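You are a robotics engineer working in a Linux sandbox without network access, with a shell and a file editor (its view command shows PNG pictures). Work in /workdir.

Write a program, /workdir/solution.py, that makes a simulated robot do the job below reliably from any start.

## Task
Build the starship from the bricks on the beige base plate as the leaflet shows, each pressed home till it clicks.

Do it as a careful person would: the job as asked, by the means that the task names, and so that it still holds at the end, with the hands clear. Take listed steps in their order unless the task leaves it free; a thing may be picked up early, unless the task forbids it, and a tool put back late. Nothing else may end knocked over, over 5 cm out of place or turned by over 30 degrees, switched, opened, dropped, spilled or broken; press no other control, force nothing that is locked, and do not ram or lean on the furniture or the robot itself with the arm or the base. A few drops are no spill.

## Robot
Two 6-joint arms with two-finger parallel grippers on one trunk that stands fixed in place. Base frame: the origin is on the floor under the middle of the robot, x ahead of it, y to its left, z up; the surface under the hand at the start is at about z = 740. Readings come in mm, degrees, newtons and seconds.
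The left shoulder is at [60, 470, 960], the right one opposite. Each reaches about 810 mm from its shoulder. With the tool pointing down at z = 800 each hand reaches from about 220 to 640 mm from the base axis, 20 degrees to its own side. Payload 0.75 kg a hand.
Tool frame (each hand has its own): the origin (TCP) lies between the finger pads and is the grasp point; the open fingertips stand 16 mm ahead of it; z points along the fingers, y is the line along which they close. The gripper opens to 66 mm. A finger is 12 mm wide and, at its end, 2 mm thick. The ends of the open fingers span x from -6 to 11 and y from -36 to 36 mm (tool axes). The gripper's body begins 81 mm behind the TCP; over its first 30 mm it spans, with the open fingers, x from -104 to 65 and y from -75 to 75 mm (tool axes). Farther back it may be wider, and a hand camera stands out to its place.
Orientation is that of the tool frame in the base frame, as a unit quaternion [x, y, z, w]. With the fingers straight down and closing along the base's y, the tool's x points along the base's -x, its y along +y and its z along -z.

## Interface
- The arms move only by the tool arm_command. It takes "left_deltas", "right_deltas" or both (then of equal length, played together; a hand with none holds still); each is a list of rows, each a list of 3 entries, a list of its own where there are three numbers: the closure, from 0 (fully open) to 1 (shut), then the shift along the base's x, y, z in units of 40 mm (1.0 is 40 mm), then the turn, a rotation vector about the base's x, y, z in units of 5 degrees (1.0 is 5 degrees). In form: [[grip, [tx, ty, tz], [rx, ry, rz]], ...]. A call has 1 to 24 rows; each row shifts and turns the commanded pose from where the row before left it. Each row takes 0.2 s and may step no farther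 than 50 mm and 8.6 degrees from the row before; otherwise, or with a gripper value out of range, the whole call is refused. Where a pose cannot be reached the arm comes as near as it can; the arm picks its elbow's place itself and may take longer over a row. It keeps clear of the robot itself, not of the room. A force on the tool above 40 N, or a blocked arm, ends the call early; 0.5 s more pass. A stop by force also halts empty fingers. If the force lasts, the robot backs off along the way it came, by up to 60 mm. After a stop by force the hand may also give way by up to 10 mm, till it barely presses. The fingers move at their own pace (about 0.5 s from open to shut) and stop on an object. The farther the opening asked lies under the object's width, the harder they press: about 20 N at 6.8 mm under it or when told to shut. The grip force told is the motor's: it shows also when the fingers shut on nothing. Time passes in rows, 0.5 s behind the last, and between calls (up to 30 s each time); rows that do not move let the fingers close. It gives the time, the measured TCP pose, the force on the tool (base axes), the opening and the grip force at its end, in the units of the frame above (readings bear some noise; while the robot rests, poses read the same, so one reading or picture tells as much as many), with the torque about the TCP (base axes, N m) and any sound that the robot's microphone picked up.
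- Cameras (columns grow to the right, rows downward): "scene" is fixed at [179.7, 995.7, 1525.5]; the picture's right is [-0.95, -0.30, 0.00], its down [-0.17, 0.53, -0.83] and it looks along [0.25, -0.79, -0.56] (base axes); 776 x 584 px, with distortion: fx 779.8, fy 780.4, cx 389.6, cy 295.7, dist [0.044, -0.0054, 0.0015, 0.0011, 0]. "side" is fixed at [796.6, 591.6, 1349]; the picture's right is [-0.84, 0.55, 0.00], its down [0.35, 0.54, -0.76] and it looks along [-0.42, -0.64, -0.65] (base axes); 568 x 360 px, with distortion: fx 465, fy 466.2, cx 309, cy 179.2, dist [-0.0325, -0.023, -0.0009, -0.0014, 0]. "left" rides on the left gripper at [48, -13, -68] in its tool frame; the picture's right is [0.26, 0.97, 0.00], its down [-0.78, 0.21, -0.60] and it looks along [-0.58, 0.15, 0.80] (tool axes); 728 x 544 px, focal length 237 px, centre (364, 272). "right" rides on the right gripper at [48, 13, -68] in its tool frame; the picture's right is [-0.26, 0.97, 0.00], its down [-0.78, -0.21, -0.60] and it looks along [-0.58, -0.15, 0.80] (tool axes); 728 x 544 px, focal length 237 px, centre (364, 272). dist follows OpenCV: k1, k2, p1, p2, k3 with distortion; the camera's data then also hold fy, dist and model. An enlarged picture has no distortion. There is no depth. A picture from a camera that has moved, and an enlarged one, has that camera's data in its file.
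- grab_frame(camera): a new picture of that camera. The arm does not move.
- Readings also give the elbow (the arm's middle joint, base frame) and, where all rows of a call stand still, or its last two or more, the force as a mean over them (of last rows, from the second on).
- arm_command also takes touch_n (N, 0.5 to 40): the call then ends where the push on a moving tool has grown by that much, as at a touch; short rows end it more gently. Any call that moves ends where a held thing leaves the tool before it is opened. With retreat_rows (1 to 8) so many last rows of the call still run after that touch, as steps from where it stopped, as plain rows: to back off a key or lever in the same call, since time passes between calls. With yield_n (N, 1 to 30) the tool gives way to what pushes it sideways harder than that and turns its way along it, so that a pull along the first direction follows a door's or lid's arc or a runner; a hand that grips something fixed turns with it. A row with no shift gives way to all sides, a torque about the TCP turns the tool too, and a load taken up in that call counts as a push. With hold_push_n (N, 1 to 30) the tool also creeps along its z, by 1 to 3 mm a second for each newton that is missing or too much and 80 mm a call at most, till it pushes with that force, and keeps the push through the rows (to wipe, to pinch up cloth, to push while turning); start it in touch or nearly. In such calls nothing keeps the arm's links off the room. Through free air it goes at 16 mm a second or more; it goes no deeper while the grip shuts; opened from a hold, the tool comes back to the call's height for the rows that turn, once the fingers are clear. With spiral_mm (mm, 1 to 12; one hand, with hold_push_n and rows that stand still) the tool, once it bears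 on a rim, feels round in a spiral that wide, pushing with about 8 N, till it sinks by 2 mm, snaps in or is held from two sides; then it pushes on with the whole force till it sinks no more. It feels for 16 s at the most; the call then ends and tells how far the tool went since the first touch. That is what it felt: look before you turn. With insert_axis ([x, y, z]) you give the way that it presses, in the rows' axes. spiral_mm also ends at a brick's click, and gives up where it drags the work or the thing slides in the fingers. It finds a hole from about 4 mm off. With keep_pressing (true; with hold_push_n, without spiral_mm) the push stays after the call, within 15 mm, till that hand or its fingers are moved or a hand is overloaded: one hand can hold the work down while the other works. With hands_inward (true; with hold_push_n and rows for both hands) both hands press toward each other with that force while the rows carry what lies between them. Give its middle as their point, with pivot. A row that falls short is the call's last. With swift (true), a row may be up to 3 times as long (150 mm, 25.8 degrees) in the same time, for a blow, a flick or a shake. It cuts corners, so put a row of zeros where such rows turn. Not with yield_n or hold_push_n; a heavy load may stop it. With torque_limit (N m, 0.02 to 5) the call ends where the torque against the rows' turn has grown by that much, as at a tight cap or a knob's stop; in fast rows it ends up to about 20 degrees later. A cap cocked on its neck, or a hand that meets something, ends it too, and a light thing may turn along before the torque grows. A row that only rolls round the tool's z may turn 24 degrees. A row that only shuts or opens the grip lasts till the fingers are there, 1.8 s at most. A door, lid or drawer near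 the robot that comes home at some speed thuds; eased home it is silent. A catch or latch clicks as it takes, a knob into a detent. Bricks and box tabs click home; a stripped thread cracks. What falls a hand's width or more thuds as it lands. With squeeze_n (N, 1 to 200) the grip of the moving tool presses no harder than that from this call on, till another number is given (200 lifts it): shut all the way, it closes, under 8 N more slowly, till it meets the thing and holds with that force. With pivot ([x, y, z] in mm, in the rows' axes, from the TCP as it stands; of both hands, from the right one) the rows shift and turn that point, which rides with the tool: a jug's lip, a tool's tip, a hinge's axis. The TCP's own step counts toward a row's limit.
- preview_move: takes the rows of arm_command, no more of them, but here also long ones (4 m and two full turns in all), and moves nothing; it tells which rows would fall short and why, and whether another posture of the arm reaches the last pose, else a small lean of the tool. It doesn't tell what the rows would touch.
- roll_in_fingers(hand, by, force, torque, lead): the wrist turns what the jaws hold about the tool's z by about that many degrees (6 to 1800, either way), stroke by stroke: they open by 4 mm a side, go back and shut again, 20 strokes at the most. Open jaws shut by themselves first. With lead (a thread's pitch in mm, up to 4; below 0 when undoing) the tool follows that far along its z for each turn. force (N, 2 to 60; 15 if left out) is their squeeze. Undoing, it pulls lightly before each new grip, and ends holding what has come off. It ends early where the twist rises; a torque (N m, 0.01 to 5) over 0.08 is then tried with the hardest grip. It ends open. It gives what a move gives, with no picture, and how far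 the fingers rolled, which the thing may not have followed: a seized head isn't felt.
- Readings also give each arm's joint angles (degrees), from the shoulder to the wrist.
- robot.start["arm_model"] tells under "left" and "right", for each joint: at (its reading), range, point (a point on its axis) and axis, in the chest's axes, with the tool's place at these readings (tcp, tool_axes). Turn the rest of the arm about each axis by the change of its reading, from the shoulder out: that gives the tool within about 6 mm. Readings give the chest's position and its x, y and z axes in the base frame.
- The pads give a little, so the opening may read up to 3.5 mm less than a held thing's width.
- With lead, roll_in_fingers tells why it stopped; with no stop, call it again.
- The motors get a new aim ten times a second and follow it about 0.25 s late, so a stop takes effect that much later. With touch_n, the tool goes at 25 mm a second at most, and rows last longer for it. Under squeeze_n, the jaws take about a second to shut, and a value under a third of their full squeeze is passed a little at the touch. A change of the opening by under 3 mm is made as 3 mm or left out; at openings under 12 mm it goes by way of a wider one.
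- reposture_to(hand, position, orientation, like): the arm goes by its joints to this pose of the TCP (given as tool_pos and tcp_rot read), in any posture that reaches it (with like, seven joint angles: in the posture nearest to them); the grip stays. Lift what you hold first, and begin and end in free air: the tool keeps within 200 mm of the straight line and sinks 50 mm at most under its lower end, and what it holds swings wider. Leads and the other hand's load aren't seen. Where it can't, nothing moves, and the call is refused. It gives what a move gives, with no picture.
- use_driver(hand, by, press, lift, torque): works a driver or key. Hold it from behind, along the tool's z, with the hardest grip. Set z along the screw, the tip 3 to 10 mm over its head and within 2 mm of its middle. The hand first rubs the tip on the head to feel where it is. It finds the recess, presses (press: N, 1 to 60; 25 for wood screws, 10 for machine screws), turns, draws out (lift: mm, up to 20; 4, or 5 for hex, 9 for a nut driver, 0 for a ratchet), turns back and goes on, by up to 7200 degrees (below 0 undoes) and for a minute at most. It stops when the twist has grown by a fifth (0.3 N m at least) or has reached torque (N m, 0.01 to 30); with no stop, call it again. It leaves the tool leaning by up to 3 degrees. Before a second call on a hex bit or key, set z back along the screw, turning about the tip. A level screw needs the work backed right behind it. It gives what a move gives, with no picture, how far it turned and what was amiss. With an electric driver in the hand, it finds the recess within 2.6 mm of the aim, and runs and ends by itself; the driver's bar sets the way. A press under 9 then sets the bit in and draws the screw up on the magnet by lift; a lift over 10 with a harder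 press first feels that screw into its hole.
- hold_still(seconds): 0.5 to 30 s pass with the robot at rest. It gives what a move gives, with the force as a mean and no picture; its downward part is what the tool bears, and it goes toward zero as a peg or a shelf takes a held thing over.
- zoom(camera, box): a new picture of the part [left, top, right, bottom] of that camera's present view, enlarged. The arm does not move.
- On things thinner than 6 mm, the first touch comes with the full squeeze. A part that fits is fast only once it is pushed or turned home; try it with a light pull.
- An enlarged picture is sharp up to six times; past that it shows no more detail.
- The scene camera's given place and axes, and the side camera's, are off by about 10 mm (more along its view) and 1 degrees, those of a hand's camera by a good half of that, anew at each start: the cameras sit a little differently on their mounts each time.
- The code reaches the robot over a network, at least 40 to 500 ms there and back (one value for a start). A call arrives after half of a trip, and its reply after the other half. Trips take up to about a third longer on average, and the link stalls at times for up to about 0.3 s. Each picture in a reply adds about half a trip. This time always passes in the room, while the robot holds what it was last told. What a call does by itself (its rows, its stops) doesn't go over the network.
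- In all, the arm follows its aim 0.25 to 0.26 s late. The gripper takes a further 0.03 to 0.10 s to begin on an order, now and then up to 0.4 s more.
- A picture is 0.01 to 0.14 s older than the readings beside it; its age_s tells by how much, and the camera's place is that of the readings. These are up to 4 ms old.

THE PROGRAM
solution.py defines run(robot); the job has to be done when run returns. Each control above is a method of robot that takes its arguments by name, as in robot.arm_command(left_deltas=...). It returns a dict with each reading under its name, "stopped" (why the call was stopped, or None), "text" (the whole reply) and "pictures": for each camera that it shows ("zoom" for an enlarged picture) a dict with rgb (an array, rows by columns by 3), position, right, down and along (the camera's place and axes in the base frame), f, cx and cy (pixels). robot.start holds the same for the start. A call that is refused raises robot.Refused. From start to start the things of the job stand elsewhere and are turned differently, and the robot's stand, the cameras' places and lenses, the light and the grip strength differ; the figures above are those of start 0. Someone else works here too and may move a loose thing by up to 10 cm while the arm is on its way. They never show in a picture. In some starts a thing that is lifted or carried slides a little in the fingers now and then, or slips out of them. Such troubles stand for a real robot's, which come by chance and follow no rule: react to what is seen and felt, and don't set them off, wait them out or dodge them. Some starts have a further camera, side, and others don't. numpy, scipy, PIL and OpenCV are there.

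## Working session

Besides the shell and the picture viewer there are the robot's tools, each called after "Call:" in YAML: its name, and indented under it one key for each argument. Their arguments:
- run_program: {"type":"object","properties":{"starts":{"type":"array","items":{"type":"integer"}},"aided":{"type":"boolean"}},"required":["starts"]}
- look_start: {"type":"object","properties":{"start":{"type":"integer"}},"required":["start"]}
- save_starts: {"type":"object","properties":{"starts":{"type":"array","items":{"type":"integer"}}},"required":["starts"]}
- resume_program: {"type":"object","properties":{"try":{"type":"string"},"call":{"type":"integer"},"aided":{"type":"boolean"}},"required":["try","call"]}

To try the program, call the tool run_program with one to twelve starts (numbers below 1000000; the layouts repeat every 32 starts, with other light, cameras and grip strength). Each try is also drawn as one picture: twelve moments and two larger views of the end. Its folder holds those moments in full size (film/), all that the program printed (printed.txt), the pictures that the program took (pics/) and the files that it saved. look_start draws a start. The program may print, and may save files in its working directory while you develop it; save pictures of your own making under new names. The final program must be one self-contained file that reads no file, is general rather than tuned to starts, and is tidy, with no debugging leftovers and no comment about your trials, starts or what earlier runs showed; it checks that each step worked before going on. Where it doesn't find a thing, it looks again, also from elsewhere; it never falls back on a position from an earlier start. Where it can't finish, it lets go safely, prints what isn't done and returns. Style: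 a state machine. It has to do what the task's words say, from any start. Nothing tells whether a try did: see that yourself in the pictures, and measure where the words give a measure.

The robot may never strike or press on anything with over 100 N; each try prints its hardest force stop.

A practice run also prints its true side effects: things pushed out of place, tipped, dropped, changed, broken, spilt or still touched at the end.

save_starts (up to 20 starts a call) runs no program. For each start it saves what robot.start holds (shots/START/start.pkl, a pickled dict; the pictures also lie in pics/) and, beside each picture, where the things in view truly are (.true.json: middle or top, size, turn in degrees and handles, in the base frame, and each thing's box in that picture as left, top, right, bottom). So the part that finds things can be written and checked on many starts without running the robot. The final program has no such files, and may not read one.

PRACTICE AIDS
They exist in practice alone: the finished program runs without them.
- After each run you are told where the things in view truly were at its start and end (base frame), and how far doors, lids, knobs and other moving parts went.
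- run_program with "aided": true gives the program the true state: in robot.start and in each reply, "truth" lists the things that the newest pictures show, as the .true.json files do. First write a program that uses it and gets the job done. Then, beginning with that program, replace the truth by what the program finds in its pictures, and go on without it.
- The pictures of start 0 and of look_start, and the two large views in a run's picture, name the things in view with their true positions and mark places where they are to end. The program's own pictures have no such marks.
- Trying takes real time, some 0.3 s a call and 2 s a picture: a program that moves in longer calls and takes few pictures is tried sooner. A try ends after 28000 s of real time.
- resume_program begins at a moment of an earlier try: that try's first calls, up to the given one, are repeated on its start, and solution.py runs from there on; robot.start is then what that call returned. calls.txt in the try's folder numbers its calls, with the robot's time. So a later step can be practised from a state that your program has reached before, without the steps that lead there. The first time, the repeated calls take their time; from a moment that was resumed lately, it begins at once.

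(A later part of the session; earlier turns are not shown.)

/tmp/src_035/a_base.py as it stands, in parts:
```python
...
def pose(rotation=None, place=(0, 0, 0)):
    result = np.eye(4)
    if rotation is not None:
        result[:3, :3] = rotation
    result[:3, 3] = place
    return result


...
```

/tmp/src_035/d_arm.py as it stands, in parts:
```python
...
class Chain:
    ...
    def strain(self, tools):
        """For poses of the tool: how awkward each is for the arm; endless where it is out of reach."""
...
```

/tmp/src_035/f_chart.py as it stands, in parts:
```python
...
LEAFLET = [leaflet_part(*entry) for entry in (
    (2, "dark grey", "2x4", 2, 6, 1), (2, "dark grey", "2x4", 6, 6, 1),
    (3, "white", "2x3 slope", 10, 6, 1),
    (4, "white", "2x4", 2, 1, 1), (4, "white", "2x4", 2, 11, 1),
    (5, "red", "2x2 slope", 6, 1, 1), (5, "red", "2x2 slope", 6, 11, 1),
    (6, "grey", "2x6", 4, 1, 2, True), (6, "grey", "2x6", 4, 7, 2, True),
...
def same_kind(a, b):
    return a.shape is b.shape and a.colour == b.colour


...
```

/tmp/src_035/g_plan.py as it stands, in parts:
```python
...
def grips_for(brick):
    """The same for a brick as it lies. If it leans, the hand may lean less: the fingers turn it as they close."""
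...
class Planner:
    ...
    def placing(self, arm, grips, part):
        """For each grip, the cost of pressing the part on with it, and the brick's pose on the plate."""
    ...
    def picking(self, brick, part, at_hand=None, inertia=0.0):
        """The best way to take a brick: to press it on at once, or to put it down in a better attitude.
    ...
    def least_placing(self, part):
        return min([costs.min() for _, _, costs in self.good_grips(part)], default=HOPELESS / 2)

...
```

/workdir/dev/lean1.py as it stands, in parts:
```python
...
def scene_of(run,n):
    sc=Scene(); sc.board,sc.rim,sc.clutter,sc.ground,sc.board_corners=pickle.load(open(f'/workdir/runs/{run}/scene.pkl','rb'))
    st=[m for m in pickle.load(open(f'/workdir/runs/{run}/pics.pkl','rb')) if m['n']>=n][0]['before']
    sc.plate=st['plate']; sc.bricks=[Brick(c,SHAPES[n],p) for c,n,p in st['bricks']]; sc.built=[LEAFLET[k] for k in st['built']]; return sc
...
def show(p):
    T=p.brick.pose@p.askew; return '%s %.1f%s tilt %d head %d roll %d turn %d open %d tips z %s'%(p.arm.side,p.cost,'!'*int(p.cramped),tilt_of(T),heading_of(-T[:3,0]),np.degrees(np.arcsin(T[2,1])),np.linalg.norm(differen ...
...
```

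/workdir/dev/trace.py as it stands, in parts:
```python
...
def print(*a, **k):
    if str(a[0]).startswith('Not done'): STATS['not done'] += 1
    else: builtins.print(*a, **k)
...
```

```bash
cd /workdir; sed -n 290,362p src/h_build.py; cat dev/lean1.py; grep -n "" runs/035_start77/log.txt | tail -120 | cut -c1-220
```

```text
        if not self.again("calibrate", 4):
            return self.finish
        scene, views, misfits = self.scene, [], []
        scene.plate, turned = None, 20 * (self.tries["calibrate"] - 1)
        for arm in sorted(self.arms, key=lambda arm: arm is not self.arm):
            self.use(arm)
            arm.set_opening(FULL_OPENING)
            self.travel(pose(tool_rotation((turned - 30) * arm.sign, 10), (430 - 2 * turned, 100 * arm.sign, 1030)))
            spotted = spot_plate(arm.zoom([0, 0, *arm.lens.size]))
            if spotted is not None and scene.plate is not None:
                spotted = max(spotted @ yawed((0, 90, 180, 270)), key=lambda p: p[:3, 0] @ scene.plate[:3, 0])
            scene.plate = scene.plate if spotted is None else spotted
            if scene.plate is None:
                return self.calibrate_arms
            for distance, tilt, swing in ((290, 0, 0), (210, 10, -40), (210, 10, 40), (240, 30, 0), (180, -10, 0)):
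                reach = 20 if sum(view[0] is arm for view in views) > 1 else 40
                self.face(scene.plate[:3, 3], distance, tilt, swing)
                picture = arm.look(apply(scene.plate, PLATE_CORNERS * (0.9 + reach / 100)))
                fit = search_plate(picture, scene.parts(), scene.plate, reach)
                if fit.share > 0.5:
                    views.append((arm, arm.joints, inverse(picture.camera) @ fit.pose))
                    scene.plate, misfits = calibrate_joints(self.arms, views, scene.plate)
        if min(sum(view[0] is arm for view in views) for arm in self.arms) < 3 or np.median(misfits) > 3.5:
            return self.calibrate_arms
        return self.survey

    def survey(self):
        """Charts the table, or a part of it, and marks the spots where something small lies."""
        scene, chart, searches = self.scene, Chart(), self.tries["search"]
        for cell in sorted(self.cells, key=lambda cell: cell[1] * self.arm.sign < 0):
            self.use(self.nearest_arm(cell))
            self.face(cell, 330, 0, -(0.5, 0.0, 1.0)[searches % 3] * self.arm.chain.bearing(cell))
            chart.add(self.arm.look(around(cell, 125, 160)), cell)
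        if self.cells is CELLS:
            scene.take_over(chart)
        if scene.board is None:
            return self.search
        ignored = scene.clutter | scene.taken(4) | chart.filled(apply(scene.plate, PLATE.corners), 8)
        spots = [scene.on_ground(spot) for spot in chart.spots(ignored, 0.05 if searches < 2 else 0.02)[:45]]
        self.spots = [spot for spot in spots if np.linalg.norm(spot - self.nearest_arm(spot).chain.shoulder) < FARTHEST]
        return self.identify

    def identify(self):
        """Finds out what lies at the spots. Those that stay unclear get a close look while a brick is missing."""
        scene, searches = self.scene, self.tries["search"]
        if self.home is None and not searches:
            self.glance(self.spots)
        on_ship = [scene.on_top(apply(scene.plate, part.cell[:3, 3])) for part in scene.built[::-1] if searches]
        for index, spot in enumerate(self.suspects + self.spots + on_ship):
            if (index < len(self.suspects) or scene.missing()) and not scene.explains(spot):
                self.use(self.nearest_arm(spot))
                self.face(spot, 170, swing=(0, -30, 30)[searches % 3])
                self.note_brick(self.arm.look(around(spot, 50, 50)), spot, 20, leaning=scene.missing())
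        if self.home is not None:
            return self.choose
        return self.search if not searches and any(map(scene.surplus, LEAFLET)) else self.lay_out

    def lay_out(self):
        """Chooses which way the ship points on the plate, and where the plate is kept while it is built."""
        self.scene.plate, self.home = self.planner.lay_out()
        return self.choose

    def lost(self):
        """Looks for a brick around the place where it was last."""
        scene, place = self.scene, self.last_place
        if not self.again("lost", 8):
            return self.search
        self.cells, self.suspects = [np.r_[place[:2], BOARD_Z]], []
        if np.linalg.norm((place - scene.plate[:3, 3])[:2]) < 150:
            self.suspects = self.strays()
        self.suspects.append(scene.on_top(place))
        return self.survey

from env import *
start=pickle.load(open('/workdir/shots/6/start.pkl','rb'))
class R: start=start
arms=[Arm(R,s,Counter()) for s in ('left','right')]
def scene_of(run,n):
    sc=Scene(); sc.board,sc.rim,sc.clutter,sc.ground,sc.board_corners=pickle.load(open(f'/workdir/runs/{run}/scene.pkl','rb'))
    st=[m for m in pickle.load(open(f'/workdir/runs/{run}/pics.pkl','rb')) if m['n']>=n][0]['before']
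    sc.plate=st['plate']; sc.bricks=[Brick(c,SHAPES[n],p) for c,n,p in st['bricks']]; sc.built=[LEAFLET[k] for k in st['built']]; return sc
def tilt_of(T): return np.degrees(np.arctan2(-T[2, 0], -T[2, 2]))
def show(p):
    T=p.brick.pose@p.askew; return '%s %.1f%s tilt %d head %d roll %d turn %d open %d tips z %s'%(p.arm.side,p.cost,'!'*int(p.cramped),tilt_of(T),heading_of(-T[:3,0]),np.degrees(np.arcsin(T[2,1])),np.linalg.norm(difference(p.held,p.askew)[3:]),p.opening,[apply(T,finger_corners(p.opening,s)[:4])[:,2].min().round(1) for s in (-1,1)])
if __name__=='__main__':
    sc=scene_of('032_start44',1352); pl=Planner(sc,arms); b=sc.bricks[0]; print(b.pose, sc.board_corners)
    for RAISE in (0,0.03,0.06,0.1):
        t=time.time(); print(RAISE,show(pl.picking(b,LEAFLET[-1])),time.time()-t)
990:[1464]      travel miss [ 0.   0.5 -8.6 -0.7  0.2 -0.2] joints [ 43.  43.  60. -12.  62.  40.]
991:[1465]    id 1465 [526. -67. 768.] none 3.7s
992:[1467]    id 1467 [446. -60. 768.] none 3.3s
993:[1468]      travel miss [ 0.9  1.3 -5.9 -0.3  0.3  0. ] joints [ 41.  42.  61. -10.  65.  38.]
994:[1469]    id 1469 [523. -91. 777.] none 4.2s
995:[1471]    id 1471 [444. -84. 777.] none 4.5s
996:[1472]      travel miss [ 0.5  0.4 -6.5 -0.5  0.1  0.1] joints [ 48.  44.  60. -12.  62.  40.]
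997:[1473]    id 1473 [489. -28. 766.] none 3.5s
998:[1475]    id 1475 [486. -56. 787.] none 4.3s
999:[1477]    id 1477 [484. -88. 788.] none 4.2s
1000:[1477] CHOOSE t=2374 built 17, loose 1 drift [19.  -8.7  6.3]
1001:[1477] SEARCH t=2374 
1002:[1479]    find_plate True [ 0.1  0.  -0.1 -0.  -0.  -0. ]
1003:[1479] SURVEY t=2381 [-0.5 -0.2  0.4 -0.1  1.5 -2.4] [ 0.2 -0.1  0.2  1.1 -1.1 -3.6]
1004:[1484]      travel miss [ 2.5  0.8 -5.8  0.1  0.5 -0. ] joints [ 0. 27. 62. -1. 82.  4.]
1005:[1495]      travel miss [-0.4 -0.8 -6.8  0.5  0.6 -0.3] joints [40. 27. 62. -2. 87. 42.]
1006:[1504] IDENTIFY t=2424 
1007:[1506]      travel miss [ 0.7 -1.  -8.5 -0.4  0.6 -0.1] joints [ 42.  44.  59.   6.  67. -32.]
1008:[1507]    id 1507 [465. -59. 758.] none 5.4s
1009:[1509]    id 1509 [464. -93. 758.] none 5.7s
1010:[1511]    id 1511 [ 473. -112.  758.] none 6.4s
1011:[1513]    id 1513 [ 480. -112.  758.] none 6.0s
1012:[1515]    id 1515 [ 504. -101.  758.] none 5.7s
1013:[1516]      travel miss [-2.6 -2.2 -5.3 -0.4  1.6 -0.5] joints [ 16. -19. 124.  -1.  75.  20.]
1014:[1519]    id 1519 [589. 294. 750.] none 4.8s
1015:[1521]    id 1521 [585. 289. 746.] none 5.0s
1016:[1524]      travel miss [-2.7 -1.1 -7.6 -0.4  1.2 -0.3] joints [ 15.  -1. 133.  11.  39. -43.]
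1017:[1525]    id 1525 [ 343. -352.  754.] none 6.1s
1018:[1528]      travel miss [-3.4  2.4 -7.5  0.7  0.7  0. ] joints [ 37.   3. 130. -10.  35.  43.]
1019:[1529]    id 1529 [337. 281. 754.] none 4.8s
1020:[1532]      travel miss [ 1.4  0.1 -6.2  0.   0.5  0.2] joints [  8.  40.  67.   6.  63. -33.]
1021:[1533]    id 1533 [ 605. -350.  754.] none 5.1s
1022:[1535]    id 1535 [ 535. -351.  754.] none 5.3s
1023:[1536]      travel miss [ 0.  -1.1 -9.8  0.1  0.7 -0.2] joints [ 17.  58.  54.  54.  41. -75.]
1024:[1537]    id 1537 [ 697. -103.  746.] none 5.4s
1025:[1538]      travel miss [-3.9 -0.5 -5.5 -0.1  1.1 -0. ] joints [ 13.  10. 118.   9.  42. -40.]
1026:[1539]    id 1539 [ 417. -351.  754.] none 5.5s
1027:[1540]      travel miss [-0.9 -1.4 -5.9 -0.6  1.6 -0. ] joints [ 16. -20. 124.  -1.  75.  20.]
1028:[1543]    id 1543 [504. 281. 754.] none 5.2s
1029:[1545]    id 1545 [419. 280. 754.] none 4.9s
1030:[1547]    id 1547 [449. 281. 754.] none 4.9s
1031:[1548]      travel miss [-3.7 -0.4 -5.4  0.2  1.6 -0. ] joints [ 17. -19. 124.  -0.  72.  19.]
1032:[1550]      travel miss [ 1.8 -0.6 -6.3 -0.   0.5  0. ] joints [ 11.  16. 110.   9.  46. -38.]
1033:[1551]    id 1551 [ 457. -351.  754.] none 4.9s
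1034:[1552]      travel miss [ 1.1  0.6 -7.2  0.4  0.5 -0.1] joints [-26.  41.  68.   6.  62. -33.]
1035:[1553]    id 1553 [ 577. -680.  746.] none 5.5s
1036:[1555]    id 1555 [ 739. -680.  746.] none 5.4s
1037:[1557]    id 1557 [ 711. -259.  746.] none 5.2s
1038:[1559]    id 1559 [ 495. -351.  754.] none 5.1s
1039:[1560]      travel miss [ 2.   0.1 -5.8  0.3  0.2  0.1] joints [-27.  47.  60.  16.  55. -41.]
1040:[1561]    id 1561 [ 653. -680.  746.] none 5.7s
1041:[1563]    id 1563 [444. -76. 787.] none 5.9s
1042:[1564]      travel miss [-0.1  1.3 -8.3 -0.1  0.3 -0.1] joints [ 38.  41.  60.  10.  65. -36.]
1043:[1565]    id 1565 [486. -56. 787.] red 2x2 slope 0.66 [-1.5 -4.2 -1.6] down [-0.  0. -1.] 6.8s
1044:[1566]      travel miss [ 0.3  0.5 -8.3 -0.3  0.3  0. ] joints [ 39.  43.  55.   6.  72. -32.]
1045:[1567]    id 1567 [484. -80. 788.] none 4.4s
1046:[1568]      travel miss [-1.5  1.7 -6.  -0.2  0.4  0.1] joints [ 34.  45.  55.   8.  69. -34.]
1047:[1569]    id 1569 [523. -99. 779.] none 4.1s
1048:[1571]    id 1571 [443. -92. 779.] none 4.9s
1049:[1572]      travel miss [ 1.6  1.4 -6.9 -0.   0.1  0.2] joints [ 40.  45.  56.  10.  66. -35.]
1050:[1573]    id 1573 [488. -40. 777.] white 2x3 slope 0.68 [-1.2 -3.2 -0.7] down [-0.5  0.  -0.9] 4.1s
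1051:[1573] CHOOSE t=2688 built 17, loose 2 drift [19.1 -8.7  6.2]
1052:[1573] INSPECT t=2688 white 2x3 slope for None at [487. -43. 776.]: right cost 9.0 tilt 19 heading 84 twist 0 opening 24
1053:[1575]    id 1575 [487. -43. 776.] none 4.8s
1054:[1575] LOST t=2694 
1055:[1577]    find_plate True [-0.3 -0.2 -0.   0.   0.   0. ]
1056:[1577] SURVEY t=2703 [-0.5 -0.2  0.4 -0.1  1.5 -2.4] [ 0.2 -0.1  0.2  1.1 -1.1 -3.6]
1057:[1579] IDENTIFY t=2709 
1058:[1581]    id 1581 [465. -59. 758.] none 3.8s
1059:[1583]    id 1583 [464. -93. 758.] none 4.0s
1060:[1585]    id 1585 [ 480. -111.  758.] none 4.3s
1061:[1587]    id 1587 [ 504. -101.  758.] none 4.2s
1062:[1589]    id 1589 [487. -43. 779.] none 4.7s
1063:[1591]    id 1591 [551. -95. 754.] none 3.7s
1064:[1593]    id 1593 [444. -77. 787.] none 4.1s
1065:[1595]    id 1595 [484. -80. 788.] none 4.3s
1066:[1597]    id 1597 [523. -99. 779.] none 4.1s
1067:[1599]    id 1599 [443. -93. 779.] none 4.7s
1068:[1601]    id 1601 [488. -40. 777.] white 2x3 slope 0.70 [-1.1 -2.9 -1. ] down [-0.5  0.  -0.9] 4.3s
1069:[1601] CHOOSE t=2781 built 17, loose 2 drift [18.8 -8.9  6.2]
1070:[1601] Traceback (most recent call last):
1071:  File "solution.py", line 2625, in _
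1072:    try: r = inner(self)
1073:             ~~~~~^^^^^^
1074:  File "solution.py", line 2208, in choose
1075:    if not left or not self.again("choose", 25):
1076:                       ~~~~~~~~~~^^^^^^^^^^^^^^
1077:  File "solution.py", line 2502, in g
1078:    def g(self, *a, **k): return f(inner, self, *a, **k)
1079:                                 ~^^^^^^^^^^^^^^^^^^^^^^
1080:  File "solution.py", line 2664, in _
1081:    if t - PROGRESS[1] > (800 if n else 1100): raise RuntimeError('no progress')
1082:                                               ^^^^^^^^^^^^^^^^^^^^^^^^^^^^^^^^^
1083:RuntimeError: no progress
1084:
1085:[1601] Traceback (most recent call last):
1086:  File "solution.py", line 2645, in run
1087:    try: b.run()
1088:         ~~~~~^^
1089:  File "solution.py", line 1903, in run
1090:    state = state()
1091:  File "solution.py", line 2502, in g
1092:    def g(self, *a, **k): return f(inner, self, *a, **k)
1093:                                 ~^^^^^^^^^^^^^^^^^^^^^^
1094:  File "solution.py", line 2625, in _
1095:    try: r = inner(self)
1096:             ~~~~~^^^^^^
1097:  File "solution.py", line 2208, in choose
1098:    if not left or not self.again("choose", 25):
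1099:                       ~~~~~~~~~~^^^^^^^^^^^^^^
1100:  File "solution.py", line 2502, in g
1101:    def g(self, *a, **k): return f(inner, self, *a, **k)
1102:                                 ~^^^^^^^^^^^^^^^^^^^^^^
1103:  File "solution.py", line 2664, in _
1104:    if t - PROGRESS[1] > (800 if n else 1100): raise RuntimeError('no progress')
1105:                                               ^^^^^^^^^^^^^^^^^^^^^^^^^^^^^^^^^
1106:RuntimeError: no progress
1107:
1108:[1601] built 17 t=2781 real=5051 grasp=33 missed=1 set_down=15 dropped=3 lost=6 search=2 regrip=0 land=17 hook=47 level=17 press=17 lift_off=0 tug=0 tamp=20 stop=7
1109:[1601] {'reposture_to': 41, 'reposture_to#': 53, 'arm_command': 3399, 'arm_command#': 954, 'zoom': 661, 'zoom#': 594} cpu 748 01:31:01
```

```bash
cd /workdir; cat src/f_chart.py
```

```text
# ---------------------------------------------------------------------------
# The table seen from above
# ---------------------------------------------------------------------------

RIM_WIDTH = 6.0


class Chart:
    """A map of the table, put together from pictures; columns run along x and rows along y."""
    LOW, HIGH, SCALE = np.array([190, -680]), np.array([790, 680]), 1.5

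    def __init__(self):
        size = np.int32((self.HIGH - self.LOW) * self.SCALE)[::-1]
        self.rgb = np.zeros((*size, 3), np.float32)
        self.inside, self.edges, self.corners = np.zeros((3, *size), np.float32)

    @classmethod
    def pixel(cls, points):
        return (np.asarray(points)[..., :2] - cls.LOW) * cls.SCALE

    @classmethod
    def place(cls, pixels):
        return np.asarray(pixels) / cls.SCALE + cls.LOW

    def filled(self, points, margin=0.0):
        """The mask of the outline around some points."""
        mask, outline = np.zeros(self.inside.shape, np.uint8), cv2.convexHull(np.int32(self.pixel(points)))
        cv2.polylines(cv2.fillConvexPoly(mask, outline, 1), [outline], True, 1, int(2 * margin * self.SCALE) + 1)
        return mask > 0

    def add(self, picture, middle):
        """Takes in the colours around a place, how much edge there is, and how much of it turns corners."""
        low, high = (np.clip((middle[:2] + k * np.array([150, 230])) // 2 * 2, self.LOW, self.HIGH) for k in (-1, 1))
        flat = from_above(picture, low, high, BOARD_Z, self.SCALE)
        column, row = np.int32(self.pixel(low))
        part = np.s_[row:row + flat.size[1], column:column + flat.size[0]]
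        inside = cv2.distanceTransform(np.pad(flat.free, 1), cv2.DIST_L2, 3)[1:-1, 1:-1]
        gx, gy = flat.slopes()
        xx, xy, yy = (gx * gx).sum(2), (gx * gy).sum(2), (gy * gy).sum(2)
        weight = (inside > 3) * belief(np.sqrt(np.maximum(xx + yy - 6, 0)) / 1.5) / np.maximum(xx + yy, 1e-6)
        xx, xy, yy = (cv2.GaussianBlur(np.float32(v * weight), (0, 0), 5 * self.SCALE) for v in (xx, xy, yy))
        better = inside > self.inside[part]
        self.rgb[part][better], self.edges[part][better] = flat.rgb[better], (xx + yy)[better]
        self.inside[part] = np.maximum(self.inside[part], inside)
        self.corners[part] = np.maximum(self.corners[part], (xx + yy) / 2 - np.hypot((xx - yy) / 2, xy))

    def board(self):
        """The pose and half sizes of the green board; None if it isn't there."""
        green = np.uint8(is_green(cv2.GaussianBlur(self.rgb, (0, 0), 1.0)))
        outlines = cv2.findContours(cv2.morphologyEx(green, cv2.MORPH_OPEN, disc(9)), cv2.RETR_EXTERNAL,
                                    cv2.CHAIN_APPROX_NONE)[0]
        if not outlines:
            return None
        outline = np.float32(self.place(max(outlines, key=cv2.contourArea)[:, 0]))
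        middle, sides, angle = cv2.minAreaRect(outline)

        def misfits(values):
            local = (outline - values[:2]) @ turn(Z * values[2])[:2, :2]
            return (np.abs(local) - values[3:]).max(1)

        values = least_squares(misfits, [*middle, angle, *np.divide(sides, 2) - 1], loss="cauchy").x
        quarters = round(values[2] / 90)
        return (pose(turn(Z * (values[2] - 90 * quarters)), (*values[:2], BOARD_Z)),
                np.roll(values[3:], quarters) + RIM_WIDTH + 0.5)

    def clutter(self, board_corners):
        """The mask of all that is large and neither the board nor bare table."""
        board, seen = self.filled(board_corners, 6), self.inside > 0
        smooth = cv2.GaussianBlur(self.rgb, (0, 0), 2.0)
        brightness = smooth.sum(2) + 1
        hue = smooth / brightness[..., None]
        around = self.filled(board_corners, 45) & ~board & seen
        bare = ((np.abs(hue - np.median(hue[around], axis=0)).max(2) < 0.045) & (self.edges < 0.15)
                & (brightness > 0.45 * np.median(brightness[around])))
        other = np.uint8(~bare & ~board)[::3, ::3]
        for operation, size in ((cv2.MORPH_CLOSE, 5), (cv2.MORPH_OPEN, 27), (cv2.MORPH_CLOSE, 27), (cv2.MORPH_DILATE, 9)):
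            other = cv2.morphologyEx(other, operation, disc(size))
        _, labels, stats, _ = cv2.connectedComponentsWithStats(other)
        large = other & (stats[:, cv2.CC_STAT_AREA] > 2500)[labels]
        return (cv2.resize(large, board.shape[::-1], interpolation=cv2.INTER_NEAREST) > 0) & ~board

    def spots(self, ignored, least):
        """The places where something small seems to lie, the clearest first."""
        response = cv2.GaussianBlur(np.minimum(self.corners, 0.25) * ~ignored, (0, 0), 6.5 * self.SCALE)
        rows, columns = np.nonzero((response == cv2.dilate(response, disc(15 * self.SCALE))) & (response > least))
        order = np.argsort(-response[rows, columns])
        return [self.place((columns[k], rows[k])) for k in order]


class Relief:
    """The heights of what stands around a place, to tell where there is room for the hand."""
    RADIUS = 170
    MARGINS, PENALTIES = (0.0, 1.4, 3.4), (30.0, 5.0, 1.5)

    def __init__(self, ground, middle, solids):
        half = int(self.RADIUS * Chart.SCALE)
        column, row = np.int32(Chart.pixel(middle))
        self.corner = np.array([column - half, row - half])
        shift = np.float32([[1, 0, -self.corner[0]], [0, 1, -self.corner[1]]])
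        self.heights = cv2.warpAffine(ground, shift, (2 * half, 2 * half), flags=cv2.INTER_NEAREST,
                                      borderMode=cv2.BORDER_REPLICATE)
        for shape, where in solids:
            self.raise_by(shape, where)
        self.widened = [cv2.dilate(self.heights, disc(2 * margin * Chart.SCALE + 1)) for margin in self.MARGINS]

    def raise_by(self, shape, where):
        pixels = Chart.pixel(apply(where, shape.extremes)) - self.corner
        low, high = (np.int32(v).clip(0, len(self.heights)) for v in (pixels.min(0), pixels.max(0) + 2))
        if (high <= low).any():
            return
        grid = Chart.place(np.dstack(np.meshgrid(*map(np.arange, low, high))) + self.corner)
        normals = shape.outer[:, :3] @ where[:3, :3].T
        beside = grid @ normals[:, :2].T + shape.outer[:, 3] - normals @ where[:3, 3]
        upward = normals[:, 2] > 0.05
        top = (-beside[..., upward] / normals[upward, 2]).min(2)
        within = (beside + top[..., None] * normals[:, 2]).max(2) < 0.2
        part = self.heights[low[1]:high[1], low[0]:high[0]]
        part[within] = np.maximum(part, top)[within]

    def gaps(self, points, heights):
        pixels = np.int32(Chart.pixel(points) - self.corner + 0.5).clip(0, len(heights) - 1)
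        return points[..., 2] - heights[pixels[..., 1], pixels[..., 0]]

    def costs(self, tools, openings):
        """For each pose of the tool, how badly the hand fits in; below 20 it touches nothing."""
        local = HAND + np.reshape(openings, (-1, 1, 1)) / 2 * HAND_OPENS[:, None] * Y
        points = local @ tools[:, :3, :3].transpose(0, 2, 1) + tools[:, None, :3, 3]
        return sum(penalty * (HAND_MARGINS - self.gaps(points, heights)).max(1).clip(0, 1.5)
                   for penalty, heights in zip(self.PENALTIES, self.widened))

    def drop(self, points):
        """How far a body with these points would sink till it rests."""
        return self.gaps(points, cv2.erode(self.heights, disc(7))).min()


# ---------------------------------------------------------------------------
# The starship, and what is known of the table
# ---------------------------------------------------------------------------


@dataclass(eq=False)
class Part:
    step: int
    colour: str
    shape: Solid
    cell: np.ndarray        # its pose on the plate

    def __str__(self):
        return f"the {self.colour} {self.shape.name} of step {self.step}"


def leaflet_part(step, colour, name, column, row, level, across=False):
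    """A part by its first column and row of studs. The nose points toward higher columns."""
    shape = SHAPES[name]
    studs = np.array((2, shape.length) if across else (shape.length, 2))
    middle = (np.array([column, row]) + studs / 2 - PLATE_STUDS / 2) * PITCH
    return Part(step, colour, shape, pose(turn(Z * 90 * across), (*middle, (level - 0.5) * HEIGHT)))


LEAFLET = [leaflet_part(*entry) for entry in (
    (2, "dark grey", "2x4", 2, 6, 1), (2, "dark grey", "2x4", 6, 6, 1),
    (3, "white", "2x3 slope", 10, 6, 1),
    (4, "white", "2x4", 2, 1, 1), (4, "white", "2x4", 2, 11, 1),
    (5, "red", "2x2 slope", 6, 1, 1), (5, "red", "2x2 slope", 6, 11, 1),
    (6, "grey", "2x6", 4, 1, 2, True), (6, "grey", "2x6", 4, 7, 2, True),
    (7, "white", "2x3", 6, 6, 2), (7, "black", "2x2", 2, 6, 2),
    (8, "white", "2x2 slope", 9, 6, 2),
    (9, "black", "round", 2, 1, 2), (9, "black", "round", 2, 11, 2),
    (10, "red", "2x4", 3, 6, 3),
    (11, "blue", "2x2 slope", 7, 6, 3),
    (12, "red", "2x2 slope", 4, 1, 3), (12, "red", "2x2 slope", 4, 11, 3),
    (13, "white", "2x3 slope", 3, 6, 4),
)]


@dataclass(eq=False)
class Brick:
    """A loose brick."""
    colour: str
    shape: Solid
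    pose: np.ndarray
    share: float = 1.0
    lead: float = 0.0                               # by how much its colour has fitted better than any other
    moves: int = 0                                  # how often it has been put down
    failed: list = field(default_factory=list)      # tool poses at which a grip on it has failed


def same_kind(a, b):
    return a.shape is b.shape and a.colour == b.colour


def fit_brick(picture, brick, guess, blockers):
    """A known brick's pose near a guess. Dark bricks look a little too small, and so too far away."""
    fit = fit_pose(picture, [(brick.shape, np.eye(4))], guess, [3] * 3 + [4] * 3, [2, 1.2, 0.8, 0.5, 0.4, 0.3], blockers)
    shrink = {"black": 0.03, "dark grey": 0.022}.get(brick.colour, 0.0) / picture.scale_at(guess[:3, 3])
    fit.pose = shifted(fit.pose, shrink * (picture.eye - fit.pose[:3, 3]))
    return fit


def colour_misfits(picture, shape, where):
    """For each colour of the set, how unlike it the brick at this pose looks (3 is wholly unlike). Its sides may
    lie in shade and the lamp's glare may whiten most of its top, so the darker parts of the top count."""
    body, scale = [apply(where, shape.corners)], picture.scale_at(where[:3, 3])
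    inside = picture.covered(body, -0.7 * scale) & (picture.free > 0)
    around = picture.rgb[picture.covered(body, 22 * scale) & ~picture.covered(body, 6 * scale) & (picture.free > 0)]
    rays = picture.ray(np.argwhere(inside)[:, ::-1]) @ where[:3, :3]
    on_top = shape.faces_met(apply(inverse(where), picture.eye), rays) @ where[2, :3] > 0.6
    if min(on_top.sum(), len(around)) < 20:
        return {part.colour: 3.0 for part in LEAFLET}
    inner = picture.rgb[inside].clip(1)
    board, (r, g, b) = is_green(around), inner.T
    paper = 1.85 * np.median(around[board, 1]) if board.mean() > 0.4 else np.percentile(around[~board, 1], 60)
    light = np.percentile(g[on_top], 70 if where[2, 2] < -0.6 else 10) / max(paper, 1)
    pink = (np.percentile(r * b / g ** 2, 85) - 1.07) * 16 * (np.median(r) > 150)
    red = np.clip(max((np.percentile(r / g, 85) - 1.6) * 3 * (np.median(r) > 45), pink), 0, 3)
    blue = np.clip((np.percentile(b / r, 70) - 1.1) * 4, 0, 1)
    ground = 8 * ((is_green(inner) | (b < 0.8 * g) & (r < 1.6 * g)) & (g > 0.45 * paper))[on_top].mean()

    def outside(low, high):
        return ground + red + min(4 * max(low - light, light - high, 0), 1.5)

    return {"red": ground + 3 - red, "white": outside(0.72, 9) + blue, "grey": outside(0.15, 0.85),
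            "dark grey": outside(0, 0.6), "black": outside(0, 0.42), "blue": outside(0.35, 9) + 1 - blue}


def colour_of(shape, misfits, known):
    """The colour that fits best, and its lead. What was seen before counts too, as glare can whiten any colour."""
    colours = {part.colour: misfits[part.colour] for part in LEAFLET if part.shape is shape}
    if known is not None and known.shape is shape:
        if known.lead > 1 and min(colours, key=colours.get) == "white":
            return known.colour, known.lead
        colours[known.colour] -= known.lead
    best, *others = sorted(colours, key=colours.get)
    return best, min([colours[other] - colours[best] for other in others] + [1.6])


class Scene:
    """The board, the plate with what is built on it, and the loose bricks."""

    def __init__(self):
        self.plate, self.built, self.bricks = None, [], []
        self.ground = np.full_like(Chart().inside, BOARD_Z)
        self.board = self.board_corners = self.rim = self.clutter = None

    def take_over(self, chart):
        """Takes the board and the large things around it from a chart of the whole table."""
        found = chart.board()
        if found is None:
            return
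        board, half = found
        corners = apply(board, box_corners((*-half, 0), (*half, 0))[::2])
        self.board, self.clutter, self.board_corners = chart.filled(corners), chart.clutter(corners), corners
        self.rim = cv2.morphologyEx(np.uint8(self.board), cv2.MORPH_GRADIENT, disc(3)) > 0
        rows, columns = np.indices(self.board.shape)
        depth = (Chart.place(np.dstack([columns, rows])) - board[:2, 3]) @ board[:2, 0]
        standing = self.clutter & (depth > -half[0])
        rise = 1.45 * cv2.distanceTransform(np.uint8(standing), cv2.DIST_L2, 3) / Chart.SCALE
        rise = np.minimum(rise, np.where(depth > half[0] + 30, 300, 80))
        self.ground = np.float32(np.where(self.board, BOARD_Z, TABLE_Z + rise))

    def parts(self, *more):
        """The plate and what is built, as solids with their poses on the plate."""
        return [(PLATE, np.eye(4))] + [(part.shape, part.cell) for part in (*self.built, *more)]

    def blockers(self):
        """What is built, as things that block the view."""
        return [(part.shape, self.plate @ part.cell, 0.3) for part in self.built]

    def solids(self, without=None):
        """All bricks, built or loose, with their poses in the base frame."""
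        return ([(part.shape, levelled(self.plate) @ part.cell) for part in self.built]
                + [(brick.shape, brick.pose) for brick in self.bricks if brick is not without])

    def relief(self, middle, without=None):
        return Relief(self.ground, middle, [(PLATE, levelled(self.plate))] + self.solids(without))

    def ceiling(self, points):
        """The height above which a hand passes over everything at these places."""
        tallest = max([apply(where, shape.extremes)[:, 2].max() for shape, where in self.solids()] + [BOARD_Z + 25])
        return np.maximum(sample(self.ground, Chart.pixel(points)), tallest)

    def on_ground(self, place):
        """About where the middle of a brick is that lies at this place."""
        return np.r_[place[:2], np.clip(sample(self.ground, Chart.pixel([place[:2]]))[0], TABLE_Z, BOARD_Z) + 5.5]

    def on_top(self, place):
        """The same for a brick that lies on whatever else is there."""
        relief = self.relief(place)
        return np.r_[place[:2], place[2] - relief.gaps(place, relief.heights) + 5.5]

    def taken(self, margin=0.0):
        """The mask of the chart that the plate and the bricks cover."""
        chart = Chart()
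        return np.any([chart.filled(apply(where, shape.corners), margin)
                       for shape, where in [(PLATE, self.plate)] + self.solids()], axis=0)

    def explains(self, spot):
        """Whether a known brick lies at this spot."""
        return any(brick.shape.contains(apply(inverse(brick.pose), np.r_[spot[:2], brick.pose[2, 3]]), 5.0)
                   for brick in self.bricks)

    def surplus(self, kind):
        """How many more bricks of a kind are on record than are still to be built."""
        needed = sum(same_kind(kind, part) for part in LEAFLET if part not in self.built)
        return sum(same_kind(kind, brick) for brick in self.bricks) - needed

    def missing(self):
        return list(dict.fromkeys(part.shape for part in LEAFLET if self.surplus(part) < 0))

    def on_plate(self, brick):
        return np.abs(apply(inverse(self.plate) @ brick.pose, brick.shape.corners)[:, :2]).max(1).min() < PLATE_HALF - 5

    def neighbours(self, brick):
        return [other for other in self.bricks if other is not brick
                and np.linalg.norm(other.pose[:3, 3] - brick.pose[:3, 3]) < other.shape.high[0] + brick.shape.high[0] + 25]

    def away_from_neighbour(self, part):
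        """The direction on the plate away from the built part that a part abuts; zero if there is none."""
        own = apply(part.cell, part.shape.corners)
        for other in self.built:
            corners = apply(other.cell, other.shape.corners)
            gaps = np.maximum(own.min(0) - corners.max(0), corners.min(0) - own.max(0))
            if gaps[:2].max() < 1 and np.sort(gaps)[1] < -1 and gaps[2] < -1:
                return (gaps > 0) * np.sign(part.cell[:3, 3] - other.cell[:3, 3])
        return np.zeros(3)

    def strays(self, picture):
        """The spots where something lies on the plate that isn't built there."""
        view = picture.overhead(self.plate, 60, 2.0)
        bare = view.covered([apply(self.plate, PLATE.corners)], -4) & (view.free > 0)
        bare &= ~view.covered([apply(self.plate @ where, shape.extremes) for shape, where in self.parts()[1:]], 3)
        smooth = cv2.GaussianBlur(view.rgb, (0, 0), 3.0)
        brightness = smooth.sum(2) + 1
        hue = smooth / brightness[..., None]
        odd = ((np.abs(hue - np.median(hue[bare], axis=0)).max(2) > 0.04) | (brightness < 0.45 * np.median(brightness[bare])))
        middles = cv2.connectedComponentsWithStats(cv2.morphologyEx(np.uint8(odd & bare), cv2.MORPH_OPEN, disc(11)))[3]
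        return [view.on_level(middle, self.plate[2, 3] + 6) for middle in middles[1:]]

    def free_spots(self):
        """Places where a brick can be put down, and how much level room (mm) there is around each."""
        free = np.uint8(~(self.taken() | self.clutter | self.rim))
        room = cv2.distanceTransform(free, cv2.DIST_L2, 3)[::18, ::18] / Chart.SCALE
        rows, columns = np.nonzero(room > 20)
        places = np.c_[Chart.place(18 * np.c_[columns, rows]), self.ground[18 * rows, 18 * columns]]
        return places, room[rows, columns]

    def identify(self, picture, spot, reach, known=None, leaning=()):
        """The brick that the picture shows within reach of a spot, or None. 'known' is the one expected there;
        'leaning' are the shapes that are worth a search in all attitudes."""
        matcher, expected = Matcher(picture, spot, reach, self.solids(known)), known and known.shape
        unmoved = matcher.refine(expected, known.pose, (3.0, 1.8, 1.2, 0.8, 0.5, 0.4)) if known else Fit(spot)
        (shape, fit), fits = matcher.search(leaning), matcher.fits
        if not fit.sure and unmoved.share > 0.55 and unmoved.weakest > max(fit.weakest, 0.45):
            shape, fit, fits = expected, unmoved, {expected: unmoved}
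        misfits = colour_misfits(matcher.fine, shape, fit.pose)

        def worth(part):
            """Seen end on, a longer brick fits as well as the expected one."""
            own = fits[part.shape]
            return own.score - 8 * misfits[part.colour] + 25 * (part.shape is expected and own.weakest > 0.75)

        kind = max((part for part in LEAFLET if part.shape in fits), key=worth)
        shape, fit = kind.shape, fits[kind.shape]
        if not (fit.sure or shape in leaning and fit.share > (0.5 if shape is expected else 0.58) and fit.weakest > 0.35):
            return None
        if misfits[kind.colour] > 2.5 or part_in_view(picture, shape, fit.pose, matcher.others) < 0.4:
            return None
        colour, lead = colour_of(shape, misfits, known)
        return Brick(colour, shape, fit.pose, fit.share, lead)

    def rested(self, brick, eye):
        """The brick's pose, laid flat if it nearly is, and moved along the line of sight till it rests."""
        rotation, place = brick.pose[:3, :3], brick.pose[:3, 3]
        down = rotation @ near_downs(brick.shape, -rotation[2])[0]
        if angle_between(down, -Z) < 10:
            rotation = turn_onto(down, -Z) @ rotation
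        drop = self.relief(place).drop(apply(pose(rotation, place), brick.shape.outline))
        sight = place - eye
        return pose(rotation, place - sight * drop / sight[2] * (abs(drop) < 0.03 * np.linalg.norm(sight) + 1))

    def fallen(self, brick):
        """The pose in which a brick that is let go just above a level surface comes to rest."""
        rotation, place = brick.pose[:3, :3], brick.pose[:3, 3]
        rotation = turn_onto(rotation @ near_downs(brick.shape, roll_out(brick.shape, -rotation[2]))[0], -Z) @ rotation
        return pose(rotation, place - Z * self.relief(place).drop(apply(pose(rotation, place), brick.shape.outline)))
```

```bash
cd /workdir; awk -F'[][]' '$2>=1290 && $2<=1440' runs/035_start77/log.txt | grep -v "travel miss" | cut -c1-200 | head -90
```

```text
[1292]    level    out [0.05 -0.07] h 1.00 rot [-0.4 -0.6  0.2] mid h 1.09 mis 0.07 b 0.93 pl 0.72 0.73 [-1.6 -1.3 -0.2 -0. ] Fz 3.9
[1293]    push 15 F [3.7, 2.9, 11.9]
[1295]    press    out [0.08 -0.03] h 0.94 rot [-0.3 -0.5  0.2] mid h 1.00 mis 0.06 b 0.93 pl 0.71 0.72 [ 0.1  0.  -0.  -0.1] Fz 11.9
[1296]      HEARD click
[1296]    push 21 F [-2.0, -1.3, 17.2]
[1297]    push 2 F [-3.5, -2.7, 0.7]
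[1297] RELEASE t=1874 
[1300]    verify   out [-0.03 -0.11] h 0.16 rot [-0.1 -0.8  0.1] mid h 0.24 mis 0.29 b 0.93 pl 0.73 0.79 [ 0.1  0.3 -0.   0. ] Fz -2.6
[1300] TAMP t=1877 
[1300]    tamping 1/2 at [-2.7  0.   6.5] tilt 10 turn [ 9.7 -0.8 -0.3]
[1303]    settle True 1 [-0.8 -0.  -0.9 -0.1 -0.1  0.1]
[1305]    push 24 F [3.5, 4.6, 20.3]
[1306]    wiggle F [-0.6, -0.4, 21.3]
[1307]    push 33 F [7.0, 7.7, 33.2]
[1308]    wiggle F [-2.5, -0.6, 30.7]
[1309]    push 0 F [0.4, 0.9, 1.4]
[1312]    verify   out [-0.06 -0.13] h 0.14 rot [-0.1 -1.3 -0.2] mid h 0.26 mis 0.25 b 0.93 pl 0.74 0.79 [ 2.2  1.8 -0.   0.9] Fz -0.5
[1312] ACCEPT t=1895 {'click': 1, 'pop': 0}
[1312] CHOOSE t=1895 built 17, loose 2 drift [18.5 -8.1  6.3]
[1312] INSPECT t=1895 red 2x2 slope for 12 at [617. 134. 748.]: left cost 55.5 tilt 25 heading -9 twist 14 opening 28
[1316]    id 1316 [617. 134. 748.] red 2x2 slope 0.79 [ 1.2 -0.2 -0.3] down [ 0. -1. -0.] 1.5s
[1316] GRASP t=1905 red 2x2 slope for 12 at [618. 134. 748.]: left cost 55.5 tilt 25 heading -9 twist 14 opening 28 corr [ 0.2 -0.  -0.3]
[1323]    settle True 1 [-0.  -0.3 -0.6  0.7 -0.8 -0.1]
[1324]    close 6 0.0 12.4 t=1916.1 width 15.8 axis [1. 0. 0.]
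[1324] MISSED t=1916 
[1327]    id 1327 [618. 134. 748.] none 1.2s
[1327] LOST t=1919 
[1327] SURVEY t=1919 [-0.5 -0.2  0.4 -0.1  1.5 -2.4] [ 0.2 -0.1  0.2  1.1 -1.1 -3.6]
[1329] IDENTIFY t=1923 
[1331]    id 1331 [618. 134. 746.] none 1.3s
[1333]    id 1333 [569. 291. 746.] none 4.3s
[1333] CHOOSE t=1931 built 17, loose 1 drift [18.5 -8.1  6.3]
[1333] SEARCH t=1931 
[1337]    find_plate True [ 0.7 -0.5  1.   0.  -0.2  0.1]
[1337] SURVEY t=1944 [-0.5 -0.2  0.4 -0.1  1.5 -2.4] [ 0.2 -0.1  0.2  1.1 -1.1 -3.6]
[1362] IDENTIFY t=1986 
[1365]    id 1365 [465. -60. 758.] none 4.6s
[1367]    id 1367 [464. -93. 758.] none 4.7s
[1369]    id 1369 [ 473. -111.  758.] none 4.6s
[1371]    id 1371 [ 480. -111.  758.] none 4.1s
[1373]    id 1373 [ 504. -101.  758.] none 4.5s
[1375]    id 1375 [ 343. -353.  754.] none 3.8s
[1379]    id 1379 [337. 281. 754.] none 4.0s
[1383]    id 1383 [ 604. -350.  754.] none 4.0s
[1387]    id 1387 [571. 296. 746.] none 4.0s
[1389]    id 1389 [602. 281. 754.] none 3.6s
[1393]    id 1393 [445. -76. 787.] none 5.2s
[1395]    id 1395 [486. -56. 787.] none 5.1s
[1397]    id 1397 [484. -80. 788.] none 4.9s
[1399]    id 1399 [523. -99. 779.] none 4.6s
[1401]    id 1401 [443. -92. 779.] none 4.5s
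[1403]    id 1403 [488. -40. 777.] none 4.2s
[1405]    id 1405 [483. -96. 779.] none 4.2s
[1407]    id 1407 [486. -60. 788.] none 5.0s
[1409]    id 1409 [508. -82. 779.] none 4.8s
[1411]    id 1411 [461. -78. 779.] none 4.8s
[1413]    id 1413 [526. -67. 768.] none 4.1s
[1415]    id 1415 [446. -60. 768.] none 4.1s
[1417]    id 1417 [524. -91. 777.] blue 2x2 slope 0.61 [ -7.1 -11.6  -3.3] down [-0.2  1.   0. ] 4.8s
[1419]    id 1419 [444. -84. 787.] none 5.1s
[1421]    id 1421 [489. -28. 766.] none 4.2s
[1423]    id 1423 [487. -56. 787.] none 5.1s
[1425]    id 1425 [484. -88. 788.] none 4.5s
[1425] CHOOSE t=2200 built 17, loose 2 drift [19.2 -8.6  6.3]
[1425] INSPECT t=2200 blue 2x2 slope for None at [ 517. -103.  774.]: right cost 31.9 tilt 4 heading 69 twist 14 opening 28
[1427]    id 1427 [ 517. -103.  774.] none 3.8s
[1427] LOST t=2209 
[1429]    find_plate True [-0.2 -0.1 -0.1 -0.   0.1 -0.1]
[1429] SURVEY t=2216 [-0.5 -0.2  0.4 -0.1  1.5 -2.4] [ 0.2 -0.1  0.2  1.1 -1.1 -3.6]
[1431] IDENTIFY t=2221 
[1433]    id 1433 [465. -59. 758.] none 1.5s
[1435]    id 1435 [464. -93. 758.] none 4.6s
[1437]    id 1437 [ 473. -112.  758.] none 4.1s
[1439]    id 1439 [ 480. -111.  758.] none 4.0s
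```

```bash
cd /workdir/dev; cat > /tmp/t66.py <<'E'
import sys; sys.path.insert(0,'/workdir/dev')
from lean1 import *
sc=scene_of('035_start66',1297); pl=Planner(sc,arms)
for b in sc.bricks: print(b.colour,b.shape.name,b.pose.round(2))
print(sc.plate.round(2), [str(p) for p in LEAFLET if p not in sc.built])
part=[p for p in LEAFLET if p not in sc.built][0]
b=[b for b in sc.bricks if same_kind(b,part)][0]
print(show(pl.picking(b,part)))
held, askew, openings, extra = grips_for(b)
tools=b.pose@askew
for arm in arms:
    s=arm.chain.strain(tools); print(arm.side,np.sort(s)[:5], (s<100).sum())
    print('placing',np.sort(pl.placing(arm,np.unique(held.round(4),axis=0),part)[0])[:5])
print(pl.least_placing(part))
E
python3 /tmp/t66.py; awk -F'[][]' '$2>=1255 && $2<=1300' ../runs/035_start66/log.txt | grep -v "travel miss" | cut -c1-200 | head -40
```

```text
white 2x3 slope [[   0.1    -0.99   -0.    546.58]
 [   0.99    0.1    -0.   -256.4 ]
 [   0.     -0.      1.    753.8 ]
 [   0.      0.      0.      1.  ]]
red 2x2 slope [[ -0.18  -0.98  -0.   615.53]
 [  0.98  -0.18  -0.   -17.57]
 [  0.    -0.     1.   753.8 ]
 [  0.     0.     0.     1.  ]]
[[  0.96   0.27  -0.   479.08]
 [ -0.27   0.96  -0.    47.19]
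 [  0.     0.     1.   752.08]
 [  0.     0.     0.     1.  ]] ['the red 2x2 slope of step 12', 'the white 2x3 slope of step 13']
left inf tilt -34 head 100 roll 0 turn 0 open 24 tips z [np.float64(751.2), np.float64(751.2)]
left [inf inf inf inf inf] 0
placing [3.51 3.96 3.98 4.23 4.23]
right [inf inf inf inf inf] 0
placing [inf inf inf inf inf]
3.513974470884561
[1256]    hook     out [-0.01 -0.18] h 1.01 rot [-9.3 -8.1  0.8]  b 0.84 pl 0.64 0.66 [-2.  -0.2  0.2 -0.7] Fz 3.3
[1259]    level    out [0.04 -0.16] h 0.94 rot [-0.2 -0.6  0.1] mid h 1.01 mis 0.15 b 0.84 pl 0.66 0.74 [-2.  -1.  -0.4 -0.2] Fz 5.7
[1260]    push 15 F [4.9, -4.6, 11.3]
[1262]    press    out [0.05 -0.15] h 0.56 rot [-0.2 -0.6  0.1] mid h 0.63 mis 0.31 b 0.84 pl 0.66 0.75 [ 0.2  0.3  0.2 -0. ] Fz 11.3
[1263]      HEARD click
[1263]    push 21 F [6.5, -4.8, 18.4]
[1264]    push 2 F [5.0, -4.7, -0.3]
[1264] RELEASE t=2301 
[1267]    verify   out [-0.48 -0.19] h -0.85 rot [-0.6 -1.2 -0.1] mid h -0.71 mis 0.43 b 0.84 pl 0.67 0.75 [ 1.4  0.3 -0.4  0.1] Fz -3.8
[1267] ACCEPT t=2306 {'click': 1, 'pop': 0}
[1267] CHOOSE t=2306 built 17, loose 2 drift [-18.6  -3.7   0.1]
[1267] SEARCH t=2306 
[1269]    find_plate True [ 0.1  0.5  0.7 -0.  -0.2  0.1]
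[1269] SURVEY t=2310 [-0.1 -0.1  0.3  0.  -2.8 -0.4] [ 1.1  0.3 -0.4 -2.4 -3.1  6. ]
[1294] IDENTIFY t=2362 
[1297]    id 1297 [434.  64. 758.] none 1.2s
[1297] CHOOSE t=2370 built 17, loose 2 drift [-18.6  -3.3   0.2]
[1297] SEARCH t=2370 
[1299]    find_plate True [ 0.1 -0.3 -0.   0.1 -0.  -0.1]
[1299] SURVEY t=2376 [-0.1 -0.1  0.3  0.  -2.8 -0.4] [ 1.1  0.3 -0.4 -2.4 -3.1  6. ]
```

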